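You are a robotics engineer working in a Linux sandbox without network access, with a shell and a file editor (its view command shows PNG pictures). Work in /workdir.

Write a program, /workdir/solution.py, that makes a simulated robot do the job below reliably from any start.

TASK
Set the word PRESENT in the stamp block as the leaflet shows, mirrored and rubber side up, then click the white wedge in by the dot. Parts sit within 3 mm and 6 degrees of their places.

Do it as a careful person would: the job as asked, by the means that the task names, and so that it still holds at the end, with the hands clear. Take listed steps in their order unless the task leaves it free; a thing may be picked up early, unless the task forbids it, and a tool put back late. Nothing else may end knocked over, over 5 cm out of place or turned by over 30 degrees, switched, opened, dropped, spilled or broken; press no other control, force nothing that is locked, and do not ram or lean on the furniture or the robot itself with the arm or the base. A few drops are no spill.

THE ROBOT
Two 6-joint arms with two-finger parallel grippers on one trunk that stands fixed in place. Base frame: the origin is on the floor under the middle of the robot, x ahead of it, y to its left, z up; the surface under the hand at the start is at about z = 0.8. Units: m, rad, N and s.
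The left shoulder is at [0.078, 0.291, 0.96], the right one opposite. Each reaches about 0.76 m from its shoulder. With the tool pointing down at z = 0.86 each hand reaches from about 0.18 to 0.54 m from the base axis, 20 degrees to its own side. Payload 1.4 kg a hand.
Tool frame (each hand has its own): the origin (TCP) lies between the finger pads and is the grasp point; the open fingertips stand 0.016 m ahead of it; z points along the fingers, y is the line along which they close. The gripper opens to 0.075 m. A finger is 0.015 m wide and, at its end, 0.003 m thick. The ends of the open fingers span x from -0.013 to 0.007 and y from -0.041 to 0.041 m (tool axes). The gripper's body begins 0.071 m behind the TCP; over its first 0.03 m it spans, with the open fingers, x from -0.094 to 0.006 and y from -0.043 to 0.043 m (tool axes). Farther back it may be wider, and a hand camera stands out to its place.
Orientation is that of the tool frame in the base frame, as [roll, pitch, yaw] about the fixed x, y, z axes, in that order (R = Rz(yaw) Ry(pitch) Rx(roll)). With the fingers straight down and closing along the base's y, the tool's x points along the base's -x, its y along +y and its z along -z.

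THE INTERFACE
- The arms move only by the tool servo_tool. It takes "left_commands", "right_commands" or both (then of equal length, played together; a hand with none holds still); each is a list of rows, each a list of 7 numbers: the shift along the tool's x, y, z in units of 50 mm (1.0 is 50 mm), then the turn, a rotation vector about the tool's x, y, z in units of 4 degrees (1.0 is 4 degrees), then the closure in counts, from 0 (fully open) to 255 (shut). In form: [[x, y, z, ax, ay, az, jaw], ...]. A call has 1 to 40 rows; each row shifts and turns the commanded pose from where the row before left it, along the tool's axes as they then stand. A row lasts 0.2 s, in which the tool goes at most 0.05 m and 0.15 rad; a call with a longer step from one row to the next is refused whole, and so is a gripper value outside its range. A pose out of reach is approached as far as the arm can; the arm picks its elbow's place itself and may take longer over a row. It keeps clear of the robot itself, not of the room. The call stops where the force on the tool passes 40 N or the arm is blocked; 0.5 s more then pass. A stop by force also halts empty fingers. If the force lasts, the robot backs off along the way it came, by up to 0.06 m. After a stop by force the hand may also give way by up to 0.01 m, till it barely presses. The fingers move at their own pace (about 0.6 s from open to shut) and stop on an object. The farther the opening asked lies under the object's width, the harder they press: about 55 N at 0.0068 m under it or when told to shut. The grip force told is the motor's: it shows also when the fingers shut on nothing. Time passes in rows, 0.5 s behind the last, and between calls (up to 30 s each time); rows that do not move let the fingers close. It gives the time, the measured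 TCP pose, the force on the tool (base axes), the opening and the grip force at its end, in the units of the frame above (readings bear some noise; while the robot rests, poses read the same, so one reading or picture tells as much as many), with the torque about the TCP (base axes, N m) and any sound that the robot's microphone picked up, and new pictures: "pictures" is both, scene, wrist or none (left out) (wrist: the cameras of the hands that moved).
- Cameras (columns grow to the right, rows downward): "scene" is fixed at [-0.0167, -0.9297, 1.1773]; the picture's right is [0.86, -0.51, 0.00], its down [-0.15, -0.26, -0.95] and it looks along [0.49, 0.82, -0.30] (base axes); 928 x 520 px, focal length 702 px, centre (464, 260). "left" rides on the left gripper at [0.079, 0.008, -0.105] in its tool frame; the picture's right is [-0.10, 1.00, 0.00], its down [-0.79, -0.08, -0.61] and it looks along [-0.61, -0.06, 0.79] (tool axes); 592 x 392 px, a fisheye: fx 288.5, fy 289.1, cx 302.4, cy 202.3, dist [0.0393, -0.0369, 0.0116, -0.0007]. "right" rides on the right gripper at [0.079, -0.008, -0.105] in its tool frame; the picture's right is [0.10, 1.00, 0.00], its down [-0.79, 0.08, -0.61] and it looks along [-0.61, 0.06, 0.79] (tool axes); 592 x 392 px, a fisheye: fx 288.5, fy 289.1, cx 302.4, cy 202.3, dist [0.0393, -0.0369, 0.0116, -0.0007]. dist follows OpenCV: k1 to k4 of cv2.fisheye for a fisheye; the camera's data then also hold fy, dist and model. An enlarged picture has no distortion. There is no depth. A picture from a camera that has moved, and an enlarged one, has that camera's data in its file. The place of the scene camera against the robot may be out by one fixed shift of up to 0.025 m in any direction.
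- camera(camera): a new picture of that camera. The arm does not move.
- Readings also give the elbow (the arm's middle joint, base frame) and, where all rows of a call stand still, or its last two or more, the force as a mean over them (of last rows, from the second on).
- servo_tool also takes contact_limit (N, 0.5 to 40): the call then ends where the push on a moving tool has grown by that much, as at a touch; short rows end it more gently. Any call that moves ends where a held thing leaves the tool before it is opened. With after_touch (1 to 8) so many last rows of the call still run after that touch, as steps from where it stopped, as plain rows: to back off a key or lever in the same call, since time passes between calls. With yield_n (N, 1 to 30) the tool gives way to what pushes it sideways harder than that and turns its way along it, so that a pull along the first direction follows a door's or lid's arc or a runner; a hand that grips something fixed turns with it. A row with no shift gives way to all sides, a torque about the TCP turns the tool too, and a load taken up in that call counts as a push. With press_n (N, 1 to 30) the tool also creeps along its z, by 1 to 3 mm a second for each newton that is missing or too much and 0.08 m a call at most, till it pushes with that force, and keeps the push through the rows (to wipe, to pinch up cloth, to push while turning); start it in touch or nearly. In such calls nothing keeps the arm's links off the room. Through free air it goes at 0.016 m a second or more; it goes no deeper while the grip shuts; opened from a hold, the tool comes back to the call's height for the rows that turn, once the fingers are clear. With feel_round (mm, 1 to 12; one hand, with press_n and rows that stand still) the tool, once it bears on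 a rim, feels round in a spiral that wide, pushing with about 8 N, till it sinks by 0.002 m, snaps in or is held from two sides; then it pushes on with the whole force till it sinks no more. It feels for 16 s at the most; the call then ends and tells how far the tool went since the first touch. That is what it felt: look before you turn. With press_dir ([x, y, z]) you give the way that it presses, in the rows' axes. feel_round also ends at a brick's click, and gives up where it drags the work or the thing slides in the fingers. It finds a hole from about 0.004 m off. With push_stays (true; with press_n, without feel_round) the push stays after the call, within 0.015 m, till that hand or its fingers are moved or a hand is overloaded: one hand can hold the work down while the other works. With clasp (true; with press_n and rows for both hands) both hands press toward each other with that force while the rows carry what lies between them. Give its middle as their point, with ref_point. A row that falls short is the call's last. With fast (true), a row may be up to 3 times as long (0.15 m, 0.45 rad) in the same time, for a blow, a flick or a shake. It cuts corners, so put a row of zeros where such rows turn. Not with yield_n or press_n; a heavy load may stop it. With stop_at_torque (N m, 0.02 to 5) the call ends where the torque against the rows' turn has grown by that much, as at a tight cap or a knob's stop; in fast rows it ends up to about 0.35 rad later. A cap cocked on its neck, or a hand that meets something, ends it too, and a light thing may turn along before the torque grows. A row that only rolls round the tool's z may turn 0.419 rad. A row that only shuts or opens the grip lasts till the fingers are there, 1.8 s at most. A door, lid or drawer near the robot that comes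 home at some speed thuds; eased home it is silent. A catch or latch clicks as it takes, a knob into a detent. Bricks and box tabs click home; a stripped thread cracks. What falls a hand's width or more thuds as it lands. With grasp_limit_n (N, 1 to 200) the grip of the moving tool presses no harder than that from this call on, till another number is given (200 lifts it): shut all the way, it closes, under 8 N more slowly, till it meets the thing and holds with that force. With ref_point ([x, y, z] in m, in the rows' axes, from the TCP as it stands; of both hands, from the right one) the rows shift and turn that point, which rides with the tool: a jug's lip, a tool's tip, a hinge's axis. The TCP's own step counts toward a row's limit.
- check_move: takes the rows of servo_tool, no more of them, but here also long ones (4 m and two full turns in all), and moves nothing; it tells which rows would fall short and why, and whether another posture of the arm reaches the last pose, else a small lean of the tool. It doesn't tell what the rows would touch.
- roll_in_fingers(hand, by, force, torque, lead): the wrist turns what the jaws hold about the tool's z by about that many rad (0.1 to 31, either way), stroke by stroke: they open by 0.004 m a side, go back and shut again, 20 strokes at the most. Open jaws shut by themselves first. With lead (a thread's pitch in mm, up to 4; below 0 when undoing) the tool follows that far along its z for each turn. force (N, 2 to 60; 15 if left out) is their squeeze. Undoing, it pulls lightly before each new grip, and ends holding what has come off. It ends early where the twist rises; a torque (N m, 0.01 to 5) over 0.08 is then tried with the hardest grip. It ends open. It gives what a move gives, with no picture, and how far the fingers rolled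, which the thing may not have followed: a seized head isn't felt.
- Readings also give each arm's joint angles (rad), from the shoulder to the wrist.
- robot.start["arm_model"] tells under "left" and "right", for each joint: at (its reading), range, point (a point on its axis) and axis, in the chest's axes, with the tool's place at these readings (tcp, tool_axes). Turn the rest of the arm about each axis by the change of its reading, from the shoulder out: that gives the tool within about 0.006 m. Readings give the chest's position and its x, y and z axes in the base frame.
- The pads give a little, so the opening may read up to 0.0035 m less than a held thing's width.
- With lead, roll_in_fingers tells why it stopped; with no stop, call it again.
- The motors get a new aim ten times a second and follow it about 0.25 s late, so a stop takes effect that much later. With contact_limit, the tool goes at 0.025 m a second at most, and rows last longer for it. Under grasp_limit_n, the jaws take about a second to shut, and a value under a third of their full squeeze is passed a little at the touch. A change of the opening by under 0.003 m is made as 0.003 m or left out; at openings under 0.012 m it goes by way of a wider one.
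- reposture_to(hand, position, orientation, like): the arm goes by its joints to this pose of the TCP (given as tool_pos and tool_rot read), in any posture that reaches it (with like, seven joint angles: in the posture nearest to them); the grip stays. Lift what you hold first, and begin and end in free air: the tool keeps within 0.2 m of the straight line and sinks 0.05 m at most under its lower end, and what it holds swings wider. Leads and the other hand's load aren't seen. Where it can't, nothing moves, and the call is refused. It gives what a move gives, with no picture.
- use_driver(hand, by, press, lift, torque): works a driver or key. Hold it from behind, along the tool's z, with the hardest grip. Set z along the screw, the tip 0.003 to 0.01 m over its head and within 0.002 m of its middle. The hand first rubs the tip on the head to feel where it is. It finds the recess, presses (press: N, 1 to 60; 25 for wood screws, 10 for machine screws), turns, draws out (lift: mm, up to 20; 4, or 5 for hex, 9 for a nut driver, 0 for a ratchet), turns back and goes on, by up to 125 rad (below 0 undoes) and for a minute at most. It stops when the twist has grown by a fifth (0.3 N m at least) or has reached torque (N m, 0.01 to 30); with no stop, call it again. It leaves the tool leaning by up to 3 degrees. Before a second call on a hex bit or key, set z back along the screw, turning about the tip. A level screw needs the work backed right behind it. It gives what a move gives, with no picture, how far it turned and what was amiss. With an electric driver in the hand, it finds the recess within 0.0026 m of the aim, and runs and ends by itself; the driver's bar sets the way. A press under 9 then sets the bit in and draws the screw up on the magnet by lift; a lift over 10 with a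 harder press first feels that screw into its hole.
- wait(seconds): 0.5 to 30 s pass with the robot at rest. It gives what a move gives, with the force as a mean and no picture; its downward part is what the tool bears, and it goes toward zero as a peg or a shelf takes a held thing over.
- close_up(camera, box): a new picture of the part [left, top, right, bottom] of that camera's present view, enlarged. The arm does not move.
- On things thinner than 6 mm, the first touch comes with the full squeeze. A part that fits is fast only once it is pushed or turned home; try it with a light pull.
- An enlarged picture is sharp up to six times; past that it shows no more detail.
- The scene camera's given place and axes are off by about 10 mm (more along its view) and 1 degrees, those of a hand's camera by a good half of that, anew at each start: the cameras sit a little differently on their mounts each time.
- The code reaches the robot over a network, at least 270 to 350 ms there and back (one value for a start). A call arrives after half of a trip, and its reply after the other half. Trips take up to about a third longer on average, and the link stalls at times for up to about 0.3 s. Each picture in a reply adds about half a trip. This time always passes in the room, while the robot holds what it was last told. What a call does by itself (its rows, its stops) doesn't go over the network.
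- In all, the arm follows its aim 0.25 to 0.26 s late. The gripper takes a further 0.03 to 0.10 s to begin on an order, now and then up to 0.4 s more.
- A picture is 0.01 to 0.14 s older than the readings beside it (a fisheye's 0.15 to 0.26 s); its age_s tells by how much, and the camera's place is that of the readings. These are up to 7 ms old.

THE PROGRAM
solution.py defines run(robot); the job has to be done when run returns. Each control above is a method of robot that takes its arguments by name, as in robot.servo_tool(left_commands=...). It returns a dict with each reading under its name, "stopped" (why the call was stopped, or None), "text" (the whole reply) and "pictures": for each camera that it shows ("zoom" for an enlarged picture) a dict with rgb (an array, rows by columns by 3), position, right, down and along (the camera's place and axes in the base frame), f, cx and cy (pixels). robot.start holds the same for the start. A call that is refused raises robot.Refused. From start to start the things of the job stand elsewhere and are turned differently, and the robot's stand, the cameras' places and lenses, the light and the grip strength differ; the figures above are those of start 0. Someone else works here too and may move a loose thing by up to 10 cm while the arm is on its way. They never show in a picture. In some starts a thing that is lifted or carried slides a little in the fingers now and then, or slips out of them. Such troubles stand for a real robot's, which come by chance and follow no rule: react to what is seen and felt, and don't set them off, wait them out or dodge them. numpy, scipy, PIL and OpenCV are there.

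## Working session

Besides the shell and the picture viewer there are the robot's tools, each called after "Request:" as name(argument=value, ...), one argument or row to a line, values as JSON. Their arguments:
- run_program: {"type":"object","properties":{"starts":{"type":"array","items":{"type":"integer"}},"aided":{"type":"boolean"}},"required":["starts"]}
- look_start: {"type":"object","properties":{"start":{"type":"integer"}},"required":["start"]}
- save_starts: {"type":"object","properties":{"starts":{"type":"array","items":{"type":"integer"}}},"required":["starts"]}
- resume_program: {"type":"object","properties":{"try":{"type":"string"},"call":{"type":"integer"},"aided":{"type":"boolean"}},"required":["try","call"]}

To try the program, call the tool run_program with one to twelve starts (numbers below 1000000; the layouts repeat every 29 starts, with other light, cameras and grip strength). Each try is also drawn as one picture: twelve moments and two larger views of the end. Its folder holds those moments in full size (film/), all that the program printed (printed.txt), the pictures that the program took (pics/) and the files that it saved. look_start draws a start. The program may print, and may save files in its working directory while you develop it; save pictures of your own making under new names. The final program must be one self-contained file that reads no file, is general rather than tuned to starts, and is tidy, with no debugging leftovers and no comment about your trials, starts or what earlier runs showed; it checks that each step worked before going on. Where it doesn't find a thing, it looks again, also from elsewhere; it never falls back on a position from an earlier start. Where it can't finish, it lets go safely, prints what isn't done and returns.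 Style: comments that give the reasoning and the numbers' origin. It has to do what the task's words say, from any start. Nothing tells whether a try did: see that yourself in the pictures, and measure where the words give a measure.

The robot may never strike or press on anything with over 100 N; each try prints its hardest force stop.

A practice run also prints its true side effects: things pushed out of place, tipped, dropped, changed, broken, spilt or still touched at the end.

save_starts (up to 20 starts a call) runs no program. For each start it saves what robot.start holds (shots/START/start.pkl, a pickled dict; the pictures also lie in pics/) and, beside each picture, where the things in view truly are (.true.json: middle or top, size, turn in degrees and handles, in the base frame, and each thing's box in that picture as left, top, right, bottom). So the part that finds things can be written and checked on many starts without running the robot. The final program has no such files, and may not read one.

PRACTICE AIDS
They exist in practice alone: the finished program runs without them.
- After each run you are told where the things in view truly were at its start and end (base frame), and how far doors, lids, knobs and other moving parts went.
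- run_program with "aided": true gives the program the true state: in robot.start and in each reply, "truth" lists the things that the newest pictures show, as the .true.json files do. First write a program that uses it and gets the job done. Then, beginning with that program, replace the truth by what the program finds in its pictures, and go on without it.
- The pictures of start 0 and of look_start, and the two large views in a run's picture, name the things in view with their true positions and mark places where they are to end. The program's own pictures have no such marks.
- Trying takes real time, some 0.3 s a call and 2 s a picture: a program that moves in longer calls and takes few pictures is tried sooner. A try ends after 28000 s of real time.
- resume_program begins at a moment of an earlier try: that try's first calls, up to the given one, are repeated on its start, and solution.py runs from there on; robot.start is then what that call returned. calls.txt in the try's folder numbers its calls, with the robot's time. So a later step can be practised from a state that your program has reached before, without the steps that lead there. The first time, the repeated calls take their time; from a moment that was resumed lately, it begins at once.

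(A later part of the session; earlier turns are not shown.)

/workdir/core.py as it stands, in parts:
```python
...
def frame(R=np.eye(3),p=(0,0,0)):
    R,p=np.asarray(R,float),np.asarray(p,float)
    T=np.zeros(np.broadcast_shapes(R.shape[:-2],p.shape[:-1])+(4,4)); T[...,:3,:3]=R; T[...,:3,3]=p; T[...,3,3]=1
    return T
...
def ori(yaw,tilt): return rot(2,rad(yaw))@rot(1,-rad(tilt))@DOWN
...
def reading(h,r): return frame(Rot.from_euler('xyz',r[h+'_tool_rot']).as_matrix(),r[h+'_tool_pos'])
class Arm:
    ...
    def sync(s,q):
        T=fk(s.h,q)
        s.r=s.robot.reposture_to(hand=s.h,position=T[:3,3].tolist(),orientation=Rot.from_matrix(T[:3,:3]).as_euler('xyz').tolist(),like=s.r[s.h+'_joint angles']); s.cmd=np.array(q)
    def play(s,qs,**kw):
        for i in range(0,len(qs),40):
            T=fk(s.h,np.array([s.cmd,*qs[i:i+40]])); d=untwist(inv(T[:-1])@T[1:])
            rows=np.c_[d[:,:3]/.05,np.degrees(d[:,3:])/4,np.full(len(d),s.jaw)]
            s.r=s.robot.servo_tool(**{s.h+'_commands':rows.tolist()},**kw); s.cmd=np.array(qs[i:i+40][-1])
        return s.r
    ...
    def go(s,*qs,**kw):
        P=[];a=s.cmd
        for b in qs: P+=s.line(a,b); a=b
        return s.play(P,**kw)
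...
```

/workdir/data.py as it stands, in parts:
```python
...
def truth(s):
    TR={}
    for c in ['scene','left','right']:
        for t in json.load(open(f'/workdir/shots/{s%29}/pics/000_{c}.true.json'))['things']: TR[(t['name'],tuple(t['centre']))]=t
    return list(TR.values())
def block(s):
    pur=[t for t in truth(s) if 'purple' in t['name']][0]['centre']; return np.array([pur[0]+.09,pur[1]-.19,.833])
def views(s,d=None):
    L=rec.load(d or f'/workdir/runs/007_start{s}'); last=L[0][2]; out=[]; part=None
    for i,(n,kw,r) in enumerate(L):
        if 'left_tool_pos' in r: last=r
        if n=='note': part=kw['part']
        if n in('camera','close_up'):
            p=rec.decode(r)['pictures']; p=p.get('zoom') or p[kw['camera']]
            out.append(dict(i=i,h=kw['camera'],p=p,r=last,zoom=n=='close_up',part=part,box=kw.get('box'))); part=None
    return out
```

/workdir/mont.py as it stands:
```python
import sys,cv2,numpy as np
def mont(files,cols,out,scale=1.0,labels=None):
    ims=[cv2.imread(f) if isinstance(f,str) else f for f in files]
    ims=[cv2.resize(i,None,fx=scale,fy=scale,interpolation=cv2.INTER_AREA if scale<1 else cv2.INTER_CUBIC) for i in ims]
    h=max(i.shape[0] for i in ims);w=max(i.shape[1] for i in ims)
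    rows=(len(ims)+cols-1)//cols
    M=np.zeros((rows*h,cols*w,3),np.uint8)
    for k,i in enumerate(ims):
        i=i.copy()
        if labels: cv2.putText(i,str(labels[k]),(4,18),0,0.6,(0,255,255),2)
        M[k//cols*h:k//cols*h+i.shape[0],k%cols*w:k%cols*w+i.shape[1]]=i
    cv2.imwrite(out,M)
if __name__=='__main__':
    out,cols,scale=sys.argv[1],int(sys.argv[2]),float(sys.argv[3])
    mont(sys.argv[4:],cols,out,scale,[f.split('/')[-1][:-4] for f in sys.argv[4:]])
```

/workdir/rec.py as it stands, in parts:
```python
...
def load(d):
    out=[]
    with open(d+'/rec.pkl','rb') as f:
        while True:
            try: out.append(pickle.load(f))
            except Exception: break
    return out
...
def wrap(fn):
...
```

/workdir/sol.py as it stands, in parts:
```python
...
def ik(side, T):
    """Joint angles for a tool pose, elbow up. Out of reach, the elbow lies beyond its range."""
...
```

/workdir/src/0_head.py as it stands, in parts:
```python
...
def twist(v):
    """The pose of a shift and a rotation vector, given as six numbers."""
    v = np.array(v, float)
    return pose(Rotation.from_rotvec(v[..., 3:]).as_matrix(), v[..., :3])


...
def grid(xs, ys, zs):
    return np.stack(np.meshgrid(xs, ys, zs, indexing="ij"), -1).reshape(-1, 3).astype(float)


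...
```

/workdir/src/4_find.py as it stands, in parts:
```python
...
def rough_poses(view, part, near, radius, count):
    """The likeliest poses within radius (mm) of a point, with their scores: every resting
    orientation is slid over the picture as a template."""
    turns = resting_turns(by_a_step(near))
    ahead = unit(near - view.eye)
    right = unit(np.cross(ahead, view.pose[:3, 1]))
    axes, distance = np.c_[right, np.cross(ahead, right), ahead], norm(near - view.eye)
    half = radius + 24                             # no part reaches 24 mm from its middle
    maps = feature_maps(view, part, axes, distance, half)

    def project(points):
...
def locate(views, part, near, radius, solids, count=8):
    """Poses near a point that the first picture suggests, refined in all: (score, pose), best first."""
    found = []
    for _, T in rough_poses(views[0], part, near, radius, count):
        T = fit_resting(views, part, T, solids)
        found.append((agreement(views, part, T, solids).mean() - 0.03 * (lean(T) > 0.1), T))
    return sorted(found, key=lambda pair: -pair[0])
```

View /workdir/m1.png

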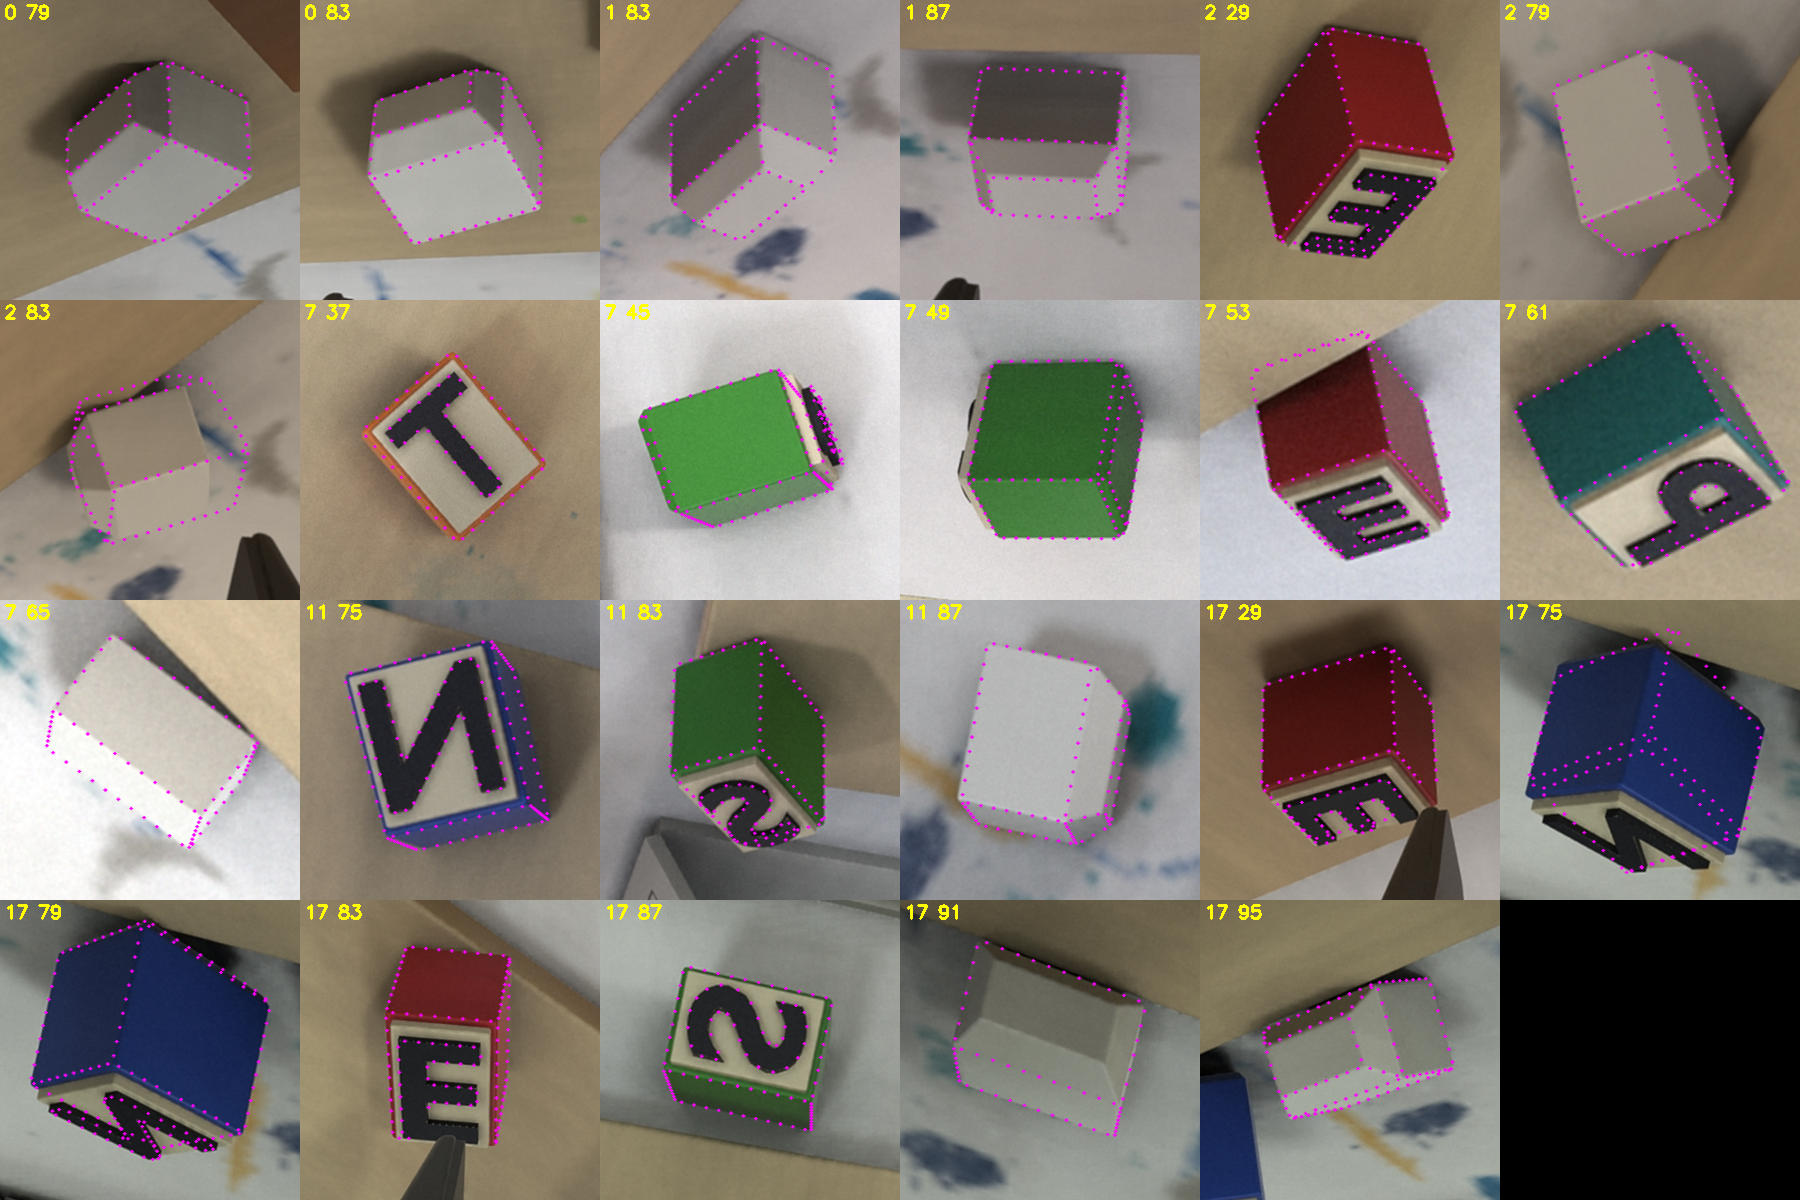

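```bash
cd /workdir
cat >> collect.py <<'E'
def stick2(robot):
    rng=np.random.default_rng(0); h='left'; a=Arm(robot,h); log=[]
    a.sync(ik(h,frame(ori(0,0),[.25,.3,1.0])))
    q0=ik(h,frame(ori(70,-20),[.47,.15,.9])); a.go(q0); st=np.array([.002,.004,.004,.003,.002,.002])
    def rec_(m): log.append((m,a.cmd-q0,a.q-q0))
    q=q0.copy()
    for sg,n in ((1,14),(-1,26),(1,22)):
        for k in range(n): q=q+sg*st; a.play([q]); rec_('stair')
    for A in (4,5,6,7,8,10,12):
        for sg in (1,1,-1,-1):
            c=a.q; a.play([c,c+sg*A*st*[1,1,1,1,1,1]*(1 if A<12 else .95),c]); rec_('pulse%d'%(sg*A))
    for n in (1,3,6):
      for sg in (1,-1,1,-1):
        a.play(list(np.linspace(a.cmd,q0+sg*st*(5 if n==1 else 10),n+1)[1:])); rec_('ramp%d'%n)
    pickle.dump(log,open('stick.pkl','wb'))
E
cat > solution.py <<'E'
import sys,os
sys.path.insert(0,'/workdir')
import rec,collect
run=rec.wrap(collect.stick2)
E
```

```text
(no output)
```

Request:
run_program(
  starts=[9,0],
)

```text
start 9: the program ran to its end; ended at 111 s after 93 calls; force stops 0; side effects: none; picture: runs/008_start9/film.png
truly, at the start (base frame, m): orange letter stamp middle [0.444, -0.11, 0.821], turned 64.0 degrees; blue letter stamp middle [0.535, -0.189, 0.821], turned 140.0 degrees; red letter stamp middle [0.428, -0.023, 0.821], turned 4.0 degrees; green letter stamp middle [0.4, -0.179, 0.821], turned 89.0 degrees; red letter stamp middle [0.565, 0.188, 0.821], turned -12.0 degrees; yellow letter stamp middle [0.413, 0.115, 0.821], turned -84.0 degrees; teal letter stamp middle [0.495, 0.173, 0.821], turned -24.0 degrees; locking wedge middle [0.512, -0.09, 0.816], turned 4.0 degrees; stamp leaflet middle [0.468, -0.485, 0.933], turned -88.0 degrees; purple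 letter stamp middle [0.415, 0.23, 0.821], turned -78.0 degrees; pink letter stamp middle [0.413, 0.04, 0.821], turned -95.0 degrees; type board middle [0.475, 0.04, 0.808], turned -90.0 degrees; stamp block middle [0.505, 0.04, 0.821], turned -90.0 degrees; round brush middle [0.44, -0.735, 0.804], turned 95.0 degrees; gesso jar lid middle [0.638, 0.252, 0.807], turned -90.0 degrees; gesso jar middle [0.688, 0.172, 0.843], turned -90.0 degrees
truly, at the end (base frame, m): orange letter stamp middle [0.444, -0.11, 0.821], turned 64.0 degrees; blue letter stamp middle [0.535, -0.189, 0.821], turned 140.0 degrees; red letter stamp middle [0.428, -0.023, 0.821], turned 4.0 degrees; green letter stamp middle [0.4, -0.179, 0.821], turned 89.0 degrees; red letter stamp middle [0.565, 0.188, 0.821], turned -12.0 degrees; yellow letter stamp middle [0.413, 0.115, 0.821], turned -84.0 degrees; teal letter stamp middle [0.496, 0.172, 0.821], turned -22.0 degrees; locking wedge middle [0.512, -0.09, 0.816], turned 4.0 degrees; purple letter stamp middle [0.415, 0.23, 0.821], turned -78.0 degrees; pink letter stamp middle [0.413, 0.04, 0.821], turned -95.0 degrees; type board middle [0.475, 0.04, 0.808], turned -90.0 degrees; stamp block middle [0.505, 0.04, 0.821], turned -90.0 degrees; gesso jar lid middle [0.638, 0.252, 0.807], turned -90.0 degrees; stamp leaflet middle [0.468, -0.485, 0.933], turned -88.0 degrees; gesso jar middle [0.688, 0.172, 0.843], turned -90.0 degrees; pen cap middle [0.727, 0.239, 0.807], turned 92.0 degrees
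^^^^^^^^^^^^^^^^^^^^^^^^^^^^^^^^^^^^^^^^^^^^^^^^^^^^^^^^^^^
  File "/workdir/core.py", line 61, in play
    s.r=s.robot.servo_tool(**{s.h+'_commands':rows.tolist()},**kw); s.cmd=np.array(qs[i:i+40][-1])
        ~~~~~~~~~~~~~~~~~~^^^^^^^^^^^^^^^^^^^^^^^^^^^^^^^^^^^^^^^^
  File "/workdir/rec.py", line 18, in g
    try: r=f(**kw)
           ~^^^^^^
           ~~~~~~~~~~~~^^
Refused: row 1 steps farther than a row can; nothing moved

Refused: row 1 steps farther than a row can; nothing moved
real 262 s, cpu 0 s

start 0: the program ran to its end; ended at 127 s after 104 calls; force stops 0; side effects: none; picture: runs/008_start0/film.png
truly, at the start (base frame, m): orange letter stamp middle [0.482, -0.13, 0.821], turned 176.0 degrees; blue letter stamp middle [0.534, -0.205, 0.816], turned 43.0 degrees; red letter stamp middle [0.408, -0.021, 0.821], turned 11.0 degrees; green letter stamp middle [0.41, -0.218, 0.811], turned 17.0 degrees; red letter stamp middle [0.563, 0.217, 0.821], turned 88.0 degrees; yellow letter stamp middle [0.422, 0.089, 0.821], turned -71.0 degrees; teal letter stamp middle [0.47, 0.175, 0.821], turned -97.0 degrees; locking wedge middle [0.549, -0.081, 0.816], turned -162.0 degrees; stamp leaflet middle [0.479, -0.461, 0.933], turned -98.0 degrees; purple letter stamp middle [0.415, 0.23, 0.821], turned -78.0 degrees; pink letter stamp middle [0.413, 0.04, 0.821], turned -95.0 degrees; type board middle [0.475, 0.04, 0.808], turned -90.0 degrees; stamp block middle [0.505, 0.04, 0.821], turned -90.0 degrees; round brush middle [0.44, -0.735, 0.804], turned 95.0 degrees; gesso jar lid middle [0.638, 0.252, 0.807], turned -90.0 degrees; gesso jar middle [0.688, 0.172, 0.843], turned -90.0 degrees
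truly, at the end (base frame, m): orange letter stamp middle [0.482, -0.13, 0.821], turned 176.0 degrees; blue letter stamp middle [0.534, -0.205, 0.816], turned 43.0 degrees; red letter stamp middle [0.408, -0.021, 0.821], turned 11.0 degrees; green letter stamp middle [0.41, -0.218, 0.811], turned 17.0 degrees; red letter stamp middle [0.563, 0.217, 0.821], turned 88.0 degrees; yellow letter stamp middle [0.422, 0.089, 0.821], turned -71.0 degrees; teal letter stamp middle [0.469, 0.175, 0.821], turned -96.0 degrees; locking wedge middle [0.549, -0.081, 0.816], turned -162.0 degrees; stamp block middle [0.505, 0.04, 0.821], turned -90.0 degrees; purple letter stamp middle [0.415, 0.23, 0.821], turned -78.0 degrees; type board middle [0.475, 0.04, 0.808], turned -90.0 degrees; pink letter stamp middle [0.413, 0.04, 0.821], turned -95.0 degrees; gesso jar lid middle [0.638, 0.252, 0.807], turned -90.0 degrees; gesso jar middle [0.688, 0.172, 0.843], turned -90.0 degrees; stamp leaflet middle [0.479, -0.461, 0.933], turned -98.0 degrees; pen cap middle [0.727, 0.239, 0.807], turned 92.0 degrees
real 299 s, cpu 0 s
```

```bash
cd /workdir; cat > t4.py <<'E'
import rec; from core import *
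import matplotlib; matplotlib.use('Agg'); import matplotlib.pyplot as plt
fig,ax=plt.subplots(2,6,figsize=(18,7)); q0=ik('left',frame(ori(70,-20),[.47,.15,.9]))
for a,s in zip(ax,(9,0)):
  L=rec.load(f'runs/008_start{s}'); h='left'; C=[];Q=[]
  for n,kw,r in L:
    if n=='reposture_to': cmd=frame(Rot.from_euler('xyz',kw['orientation']).as_matrix(),kw['position'])
    if n=='servo_tool' and 'refused' not in r:
        for row in kw['left_commands']: cmd=cmd@twist(np.r_[np.array(row[:3])*.05,rad(np.array(row[3:6])*4)])
        C.append(ik(h,cmd)-q0);Q.append(ik(h,reading(h,r))-q0); z=r['left_tool_pos'][2]
  C=np.array(C)*1e3;Q=np.array(Q)*1e3
  for j in range(6): a[j].plot(C[:63,j],'-'); a[j].plot(Q[:63,j],'.-'); a[j].grid()
  d=np.diff(Q[62:],axis=0); print(s,z)
  for k in range(0,len(d),4): print((4,5,6,7,8,10,12)[k//4],' | '.join(' '.join('%.0f'%v for v in d[k:k+4,j]) for j in range(6)))
plt.tight_layout(); plt.savefig('m1.png',dpi=90)
E
python3 t4.py
```

```text
Traceback (most recent call last):
  File "/workdir/t4.py", line 2, in <module>
    import matplotlib; matplotlib.use('Agg'); import matplotlib.pyplot as plt
    ^^^^^^^^^^^^^^^^^
ModuleNotFoundError: No module named 'matplotlib'
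```

```bash
cd /workdir; cat > t4.py <<'E'
import rec; from core import *
q0=ik('left',frame(ori(70,-20),[.47,.15,.9]))
for s in (9,0):
  L=rec.load(f'runs/008_start{s}'); h='left'; C=[];Q=[]
  for n,kw,r in L:
    if n=='reposture_to': cmd=frame(Rot.from_euler('xyz',kw['orientation']).as_matrix(),kw['position'])
    if n=='servo_tool' and 'refused' not in r:
        for row in kw['left_commands']: cmd=cmd@twist(np.r_[np.array(row[:3])*.05,rad(np.array(row[3:6])*4)])
        C.append(ik(h,cmd)-q0);Q.append(ik(h,reading(h,r))-q0); z=r['left_tool_pos'][2]
  C=np.array(C)*1e3;Q=np.array(Q)*1e3
  for j in range(6): print(j,'lag',' '.join('%.0f'%v for v in (C-Q)[:63,j]))
  d=np.diff(Q[62:],axis=0); print(s,z)
  for k in range(0,len(d),4): print((4,5,6,7,8,10,12)[k//4],' | '.join(' '.join('%.0f'%v for v in d[k:k+4,j]) for j in range(6)))
E
python3 t4.py
```

```text
0 lag -2 0 1 1 5 3 4 6 6 4 6 6 6 3 3 2 -0 -2 -0 -1 -3 -4 -5 -4 -6 -5 -6 -6 -5 -4 -2 -3 -4 -4 -5 -6 -4 -4 -4 -5 -7 -5 -4 -1 -2 1 0 2 3 4 5 2 3 6 5 4 5 5 7 6 6 3 5
1 lag 15 12 12 13 17 19 16 17 15 13 17 13 17 15 15 11 10 4 0 -5 -6 -8 -12 -15 -21 -20 -22 -23 -23 -19 -23 -25 -26 -27 -27 -24 -17 -21 -17 -19 -20 -16 -12 -10 -5 -2 2 4 9 13 14 13 12 15 14 16 15 15 12 11 14 14 9
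2 lag -15 -3 1 5 4 -2 -2 3 3 2 2 1 3 -7 1 -8 -12 -6 -7 -8 -8 6 3 -1 -2 -3 -3 7 5 -1 2 -3 -6 -2 -4 -7 -6 -7 -12 -11 -11 -4 -2 6 1 7 5 3 2 1 2 1 4 5 10 -1 -0 5 5 6 6 2 7
3 lag 5 5 4 6 10 10 5 5 5 3 4 4 8 6 6 8 4 0 3 -3 -4 -6 -3 -5 -7 -5 -4 -6 -4 -1 -4 -7 -5 -6 -7 -6 4 -1 -1 -2 -5 -3 -1 -1 2 3 -0 2 5 8 9 7 3 5 5 10 10 9 6 3 7 6 0
4 lag -4 -1 -1 2 3 6 7 4 7 9 5 8 6 9 7 5 4 1 -1 -3 -4 -6 -8 -10 -7 -6 -6 -8 -5 -7 -7 -9 -8 -9 -11 -6 -10 -10 -7 -5 -7 -5 -2 -2 1 2 4 6 7 6 6 8 6 5 5 8 6 7 4 6 6 8 5
5 lag -2 -1 1 2 6 7 8 3 3 2 4 5 8 6 5 4 2 -2 -2 -5 -6 -7 -8 -8 -5 -7 -9 -10 -4 -3 -4 -4 -4 -6 -7 -8 -4 -7 -6 -5 -8 -6 -4 -3 -0 3 3 5 7 8 9 8 3 5 5 6 7 8 9 9 9 6 2
9 0.8448
4 1 -1 -3 1 | -1 1 -1 -2 | 4 10 -2 12 | 6 1 -3 -10 | -1 1 -1 0 | 0 2 -0 -4
5 -1 -1 2 -0 | 3 0 -0 1 | 8 15 0 -2 | 3 -7 -10 -2 | 0 -1 -4 -1 | -1 -2 1 -1
6 -3 1 0 -0 | 1 3 -2 1 | 6 15 5 4 | 4 1 -12 -5 | 0 1 -1 -0 | 3 1 -7 -3
7 0 1 -2 1 | 2 1 0 -0 | 8 3 -8 -9 | 5 2 -3 2 | 3 1 -3 -3 | 1 2 -5 -1
8 3 4 -4 -3 | 6 3 -4 -3 | 9 19 3 -0 | 6 1 -7 -6 | 4 5 -4 -5 | 3 4 -4 -8
10 -1 4 -3 -7 | 7 10 -5 -8 | 4 19 2 -10 | 7 -6 -12 -10 | 2 5 -3 -6 | 2 6 -4 -7
12 3 7 -4 -5 | 20 12 -5 -8 | 2 8 -8 2 | 13 14 -5 -14 | 5 0 -6 -1 | 0 10 -3 1
0 lag -3 -1 1 3 2 3 4 4 5 5 5 4 6 5 6 3 1 2 1 -0 -2 -3 -3 -3 -2 -3 -3 -3 -3 -5 -4 -2 -2 -2 -4 -0 -3 -2 -2 -3 -1 0 2 2 3 3 5 4 5 2 4 2 5 5 3 4 5 6 7 5 7 4 4
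1 lag 16 11 16 14 16 16 15 15 15 17 14 12 15 13 12 7 3 -0 -3 -7 -12 -16 -19 -15 -17 -14 -17 -17 -21 -20 -25 -19 -19 -18 -21 -20 -19 -17 -16 -19 -17 -13 -8 -3 -2 4 7 11 12 16 17 13 15 16 10 13 12 17 14 13 12 13 13
2 lag -12 -6 -5 2 1 2 1 1 2 0 1 3 0 -1 2 1 -2 -8 -10 -9 3 0 -5 -11 -4 -4 -4 -4 -1 -2 3 -5 -7 -4 -10 -7 -12 -8 -9 -9 -3 1 -2 -2 -2 -3 3 4 3 -2 1 5 5 1 -3 1 -3 -2 2 3 4 3 2
3 lag -5 -4 1 2 5 9 6 10 9 12 9 7 10 10 7 2 -2 -3 -3 -8 -8 -14 -12 -7 -9 0 -4 -4 -7 -6 -12 -4 -6 -4 -5 -10 -7 -10 -4 -6 -2 -1 4 10 7 9 9 8 7 11 9 7 6 8 4 8 7 11 9 8 4 9 10
4 lag -13 -8 -6 -5 -2 1 2 4 6 8 8 11 7 11 4 4 1 -0 -3 -4 -6 -7 -7 -9 -11 -13 -14 -13 -12 -10 -9 -7 -8 -11 -10 -12 -8 -11 -7 -10 -9 -5 -4 -2 -1 2 3 5 5 7 7 8 6 7 9 9 8 10 7 10 5 9 10
5 lag -7 -4 -2 -0 1 3 3 5 5 8 4 4 7 9 10 7 3 2 2 -2 -4 -6 -7 -3 -8 -5 -6 -2 -4 -5 -8 -2 -2 -5 -6 -8 -8 -8 -5 -7 -1 -1 1 3 4 6 8 9 7 8 8 9 8 9 4 7 9 9 8 11 11 6 7
0 0.9163
4 -0 -1 -1 -3 | 2 1 0 -0 | 5 7 -8 -2 | 2 1 -0 1 | 1 -0 -1 -0 | 2 -1 -0 0
5 -0 -1 -2 0 | 2 1 -1 1 | 5 2 -2 -3 | 1 1 -2 -2 | 2 1 1 -2 | 1 -1 -3 1
6 3 -0 -1 -0 | -1 4 1 -1 | 13 12 -7 -8 | -1 -0 1 -3 | -1 1 -2 -2 | -0 -2 -0 -1
7 0 1 -1 -1 | 7 3 -1 -4 | 6 14 -4 3 | 3 2 -5 -8 | 1 1 -2 -2 | 1 -0 -3 -3
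8 2 -1 -3 -2 | 4 3 -4 -1 | 12 12 -5 -3 | 6 2 -9 -4 | 3 2 -3 -2 | 5 3 -2 -1
10 5 5 -5 -4 | 12 11 -8 -4 | 17 14 -4 -8 | -3 1 -6 -7 | 3 1 -2 -2 | 3 4 -6 -4
12 3 3 -5 -4 | 19 5 -6 -9 | 6 2 -8 -2 | 6 11 -9 -7 | -0 -3 -6 -5 | 8 7 -1 -6Traceback (most recent call last):
  File "/workdir/t4.py", line 13, in <module>
    for k in range(0,len(d),4): print((4,5,6,7,8,10,12)[k//4],' | '.join(' '.join('%.0f'%v for v in d[k:k+4,j]) for j in range(6)))
                                      ~~~~~~~~~~~~~~~~~^^^^^^
IndexError: tuple index out of range
```

```bash
cd /workdir
python3 - <<'E'
import pickle,glob,data,numpy as np
for s in list(range(31))+[58]:
    r=pickle.load(open(f'shots/{s}/start.pkl','rb')); B=data.block(s)
    print(s,B[:2].round(2),np.round(r['left_tool_pos'],2),np.round(r['left_tool_rot'],1),np.round(r['right_tool_pos'],2),np.round(r['right_tool_rot'],1),r['left_opening'],r['right_opening'])
oth={}
for s in range(29):
    for t in data.truth(s):
        if not any(k in t['name'] for k in('letter','wedge','leaflet','board','block')): oth.setdefault(t['name'],[]).append(np.r_[np.array(t['centre'])-data.block(s),t['size']])
for k,v in oth.items():
    v=np.array(v); print(k,len(v),v.min(0)[:3].round(3),v.max(0)[:3].round(3),v[0,3:])
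E
```

```text
0 [0.5  0.04] [0.29 0.16 1.03] [3.1 0.  3.1] [ 0.28 -0.44  1.03] [-3.1  0.   3.1] 0.0751 0.0751
1 [ 0.5  -0.06] [0.26 0.09 1.03] [-3.1  0.   3.1] [ 0.25 -0.48  1.03] [-3.1  0.   3.1] 0.075 0.075
2 [ 0.5  -0.06] [0.3  0.3  1.03] [ 3.1 -0.   3.1] [ 0.28 -0.18  1.03] [3.1 0.  3.1] 0.0749 0.0749
3 [0.5  0.09] [0.29 0.27 1.03] [-3.1  0.  -3.1] [ 0.31 -0.3   0.88] [-3.1  0.  -3.1] 0.0749 0.0749
4 [ 0.45 -0.06] [0.26 0.09 1.03] [-3.1  0.   3.1] [ 0.29 -0.16  1.03] [ 3.1  0.  -3.1] 0.0749 0.0749
5 [ 0.45 -0.11] [0.31 0.3  1.03] [-3.1  0.   3.1] [ 0.23 -0.5   1.03] [-3.1 -0.   3.1] 0.0749 0.0749
6 [ 0.56 -0.06] [0.26 0.11 1.03] [-3.1  0.   3.1] [ 0.26 -0.47  1.03] [-3.1  0.   3.1] 0.075 0.075
7 [ 0.56 -0.11] [0.31 0.3  1.03] [3.1 0.  3.1] [ 0.24 -0.49  1.03] [-3.1 -0.   3.1] 0.0752 0.0752
8 [ 0.45 -0.01] [0.3  0.16 1.03] [-3.1  0.   3.1] [ 0.25 -0.11  1.03] [-3.1  0.  -3.1] 0.075 0.075
9 [0.5  0.04] [0.3  0.16 1.03] [-3.1  0.  -3.1] [ 0.28 -0.44  1.03] [-3.1 -0.   3.1] 0.075 0.075
10 [ 0.5  -0.01] [0.29 0.16 1.03] [-3.1  0.   3.1] [ 0.27 -0.46  1.03] [-3.1 -0.   3.1] 0.0749 0.0749
11 [ 0.5  -0.01] [0.31 0.3  1.03] [-3.1  0.   3.1] [ 0.26 -0.46  1.03] [-3.1  0.   3.1] 0.075 0.075
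12 [0.45 0.09] [0.31 0.25 1.03] [3.1 0.  3.1] [ 0.31 -0.3   0.88] [-3.1  0.   3.1] 0.075 0.075
13 [ 0.45 -0.06] [0.25 0.1  1.03] [-3.1  0.   3.1] [ 0.28 -0.18  1.03] [-3.1  0.  -3.1] 0.075 0.075
14 [0.45 0.09] [0.3  0.26 1.03] [ 3.1  0.  -3.1] [ 0.31 -0.3   0.88] [-3.1  0.  -3.1] 0.0749 0.0749
15 [0.45 0.09] [0.31 0.24 1.03] [-3.1  0.   3.1] [ 0.24 -0.46  1.03] [-3.1  0.   3.1] 0.075 0.075
16 [ 0.5  -0.11] [0.31 0.3  1.03] [3.1 0.  3.1] [ 0.23 -0.5   1.03] [-3.1 -0.   3.1] 0.0749 0.0749
17 [ 0.5  -0.06] [0.26 0.09 1.03] [-3.1  0.   3.1] [ 0.28 -0.18  1.03] [ 3.1  0.  -3.1] 0.075 0.075
18 [0.5  0.04] [0.29 0.16 1.03] [-3.1  0.   3.1] [ 0.31 -0.3   0.88] [-3.1  0.  -3.1] 0.0749 0.0749
19 [ 0.45 -0.01] [0.25 0.11 1.03] [-3.1  0.   3.1] [ 0.31 -0.3   0.88] [-3.1  0.  -3.1] 0.0749 0.0749
20 [ 0.45 -0.01] [0.25 0.1  1.03] [-3.1  0.   3.1] [ 0.49 -0.3   0.89] [ 3.1 -0.  -3.1] 0.075 0.075
21 [ 0.45 -0.01] [0.29 0.16 1.03] [-3.1  0.   3.1] [ 0.5  -0.3   0.88] [-3.1  0.   3.1] 0.075 0.075
22 [0.5  0.09] [0.3  0.25 1.03] [ 3.1  0.  -3.1] [ 0.3  -0.3   0.88] [-3.1 -0.   3.1] 0.0749 0.0749
23 [ 0.56 -0.06] [0.26 0.1  1.03] [-3.1  0.   3.1] [ 0.25 -0.47  1.03] [-3.1 -0.   3.1] 0.075 0.075
24 [ 0.5  -0.01] [0.3  0.16 1.03] [3.1 0.  3.1] [ 0.27 -0.45  1.03] [-3.1 -0.   3.1] 0.0749 0.0749
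25 [ 0.5  -0.06] [0.31 0.3  1.03] [3.1 0.  3.1] [ 0.24 -0.49  1.03] [-3.1 -0.   3.1] 0.0751 0.0751
26 [0.5  0.04] [0.32 0.23 1.03] [-3.1  0.   3.1] [ 0.28 -0.43  1.03] [-3.1 -0.   3.1] 0.075 0.075
27 [ 0.5  -0.11] [0.31 0.3  1.03] [-3.1  0.   3.1] [ 0.33 -0.22  1.03] [3.1 0.  3.1] 0.075 0.075
28 [0.5  0.09] [0.31 0.25 1.03] [-3.1  0.   3.1] [ 0.48 -0.2   0.88] [ 3.1  0.  -3.1] 0.075 0.075
29 [0.5  0.04] [0.28 0.19 1.03] [-3.1  0.   3.1] [ 0.31 -0.3   0.88] [ 3.1  0.  -3.1] 0.0749 0.0749
30 [ 0.5  -0.06] [0.31 0.3  1.03] [-3.1  0.   3.1] [ 0.25 -0.48  1.03] [-3.1 -0.   3.1] 0.0749 0.0749
58 [0.5  0.04] [0.29 0.16 1.03] [-3.1  0.   3.1] [ 0.31 -0.3   0.88] [-3.1  0.  -3.1] 0.075 0.075Traceback (most recent call last):
  File "<stdin>", line 8, in <module>
KeyError: 'size'
```

```bash
cd /workdir; python3 mont.py m1.png 4 .7 shots/{20,21,28,12}/pics/000_right.png shots/{20,21,28,12}/pics/000_left.png; python3 - <<'E'
import pickle,glob,data,numpy as np
oth={}
for s in range(29):
    for t in data.truth(s):
        if not any(k in t['name'] for k in('letter','wedge','leaflet','board','block')): oth.setdefault(t['name'],[]).append((np.array(t['centre'])-data.block(s),t.get('size') or t.get('foot_top_z')))
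for k,v in oth.items():
    a=np.array([x[0] for x in v]); print(k,len(v),a.min(0).round(3),a.max(0).round(3),v[0][1])
E
```

```text
round brush 7 [-0.065 -0.775 -0.029] [-0.065 -0.775 -0.029] [0.008, 0.008, 0.2]
gesso jar lid 19 [ 0.133  0.212 -0.026] [ 0.133  0.212 -0.026] [0.094, 0.094, 0.015]
gesso jar 8 [0.183 0.132 0.01 ] [0.183 0.132 0.01 ] [0.091, 0.091, 0.087]
felt pen 12 [ 0.154 -0.263 -0.027] [ 0.154 -0.263 -0.027] [0.012, 0.012, 0.126]
crumpled paper towel 8 [ 0.178 -0.499 -0.015] [ 0.178 -0.499 -0.015] None
felt pen cap 9 [ 0.161 -0.21  -0.027] [ 0.161 -0.21  -0.027] [0.014, 0.013, 0.048]
index card 3 [ 0.095  0.62  -0.032] [ 0.095  0.62  -0.032] [0.127, 0.076, 0.002]
spare spray head 1 [ 0.21   0.23  -0.025] [ 0.21   0.23  -0.025] [0.021, 0.052, 0.016]
pen cap 1 [ 0.222  0.199 -0.026] [ 0.222  0.199 -0.026] [0.014, 0.013, 0.058]
bottom masking tape strip 3 [ 0.254 -0.273 -0.023] [ 0.254 -0.273 -0.023] None
```

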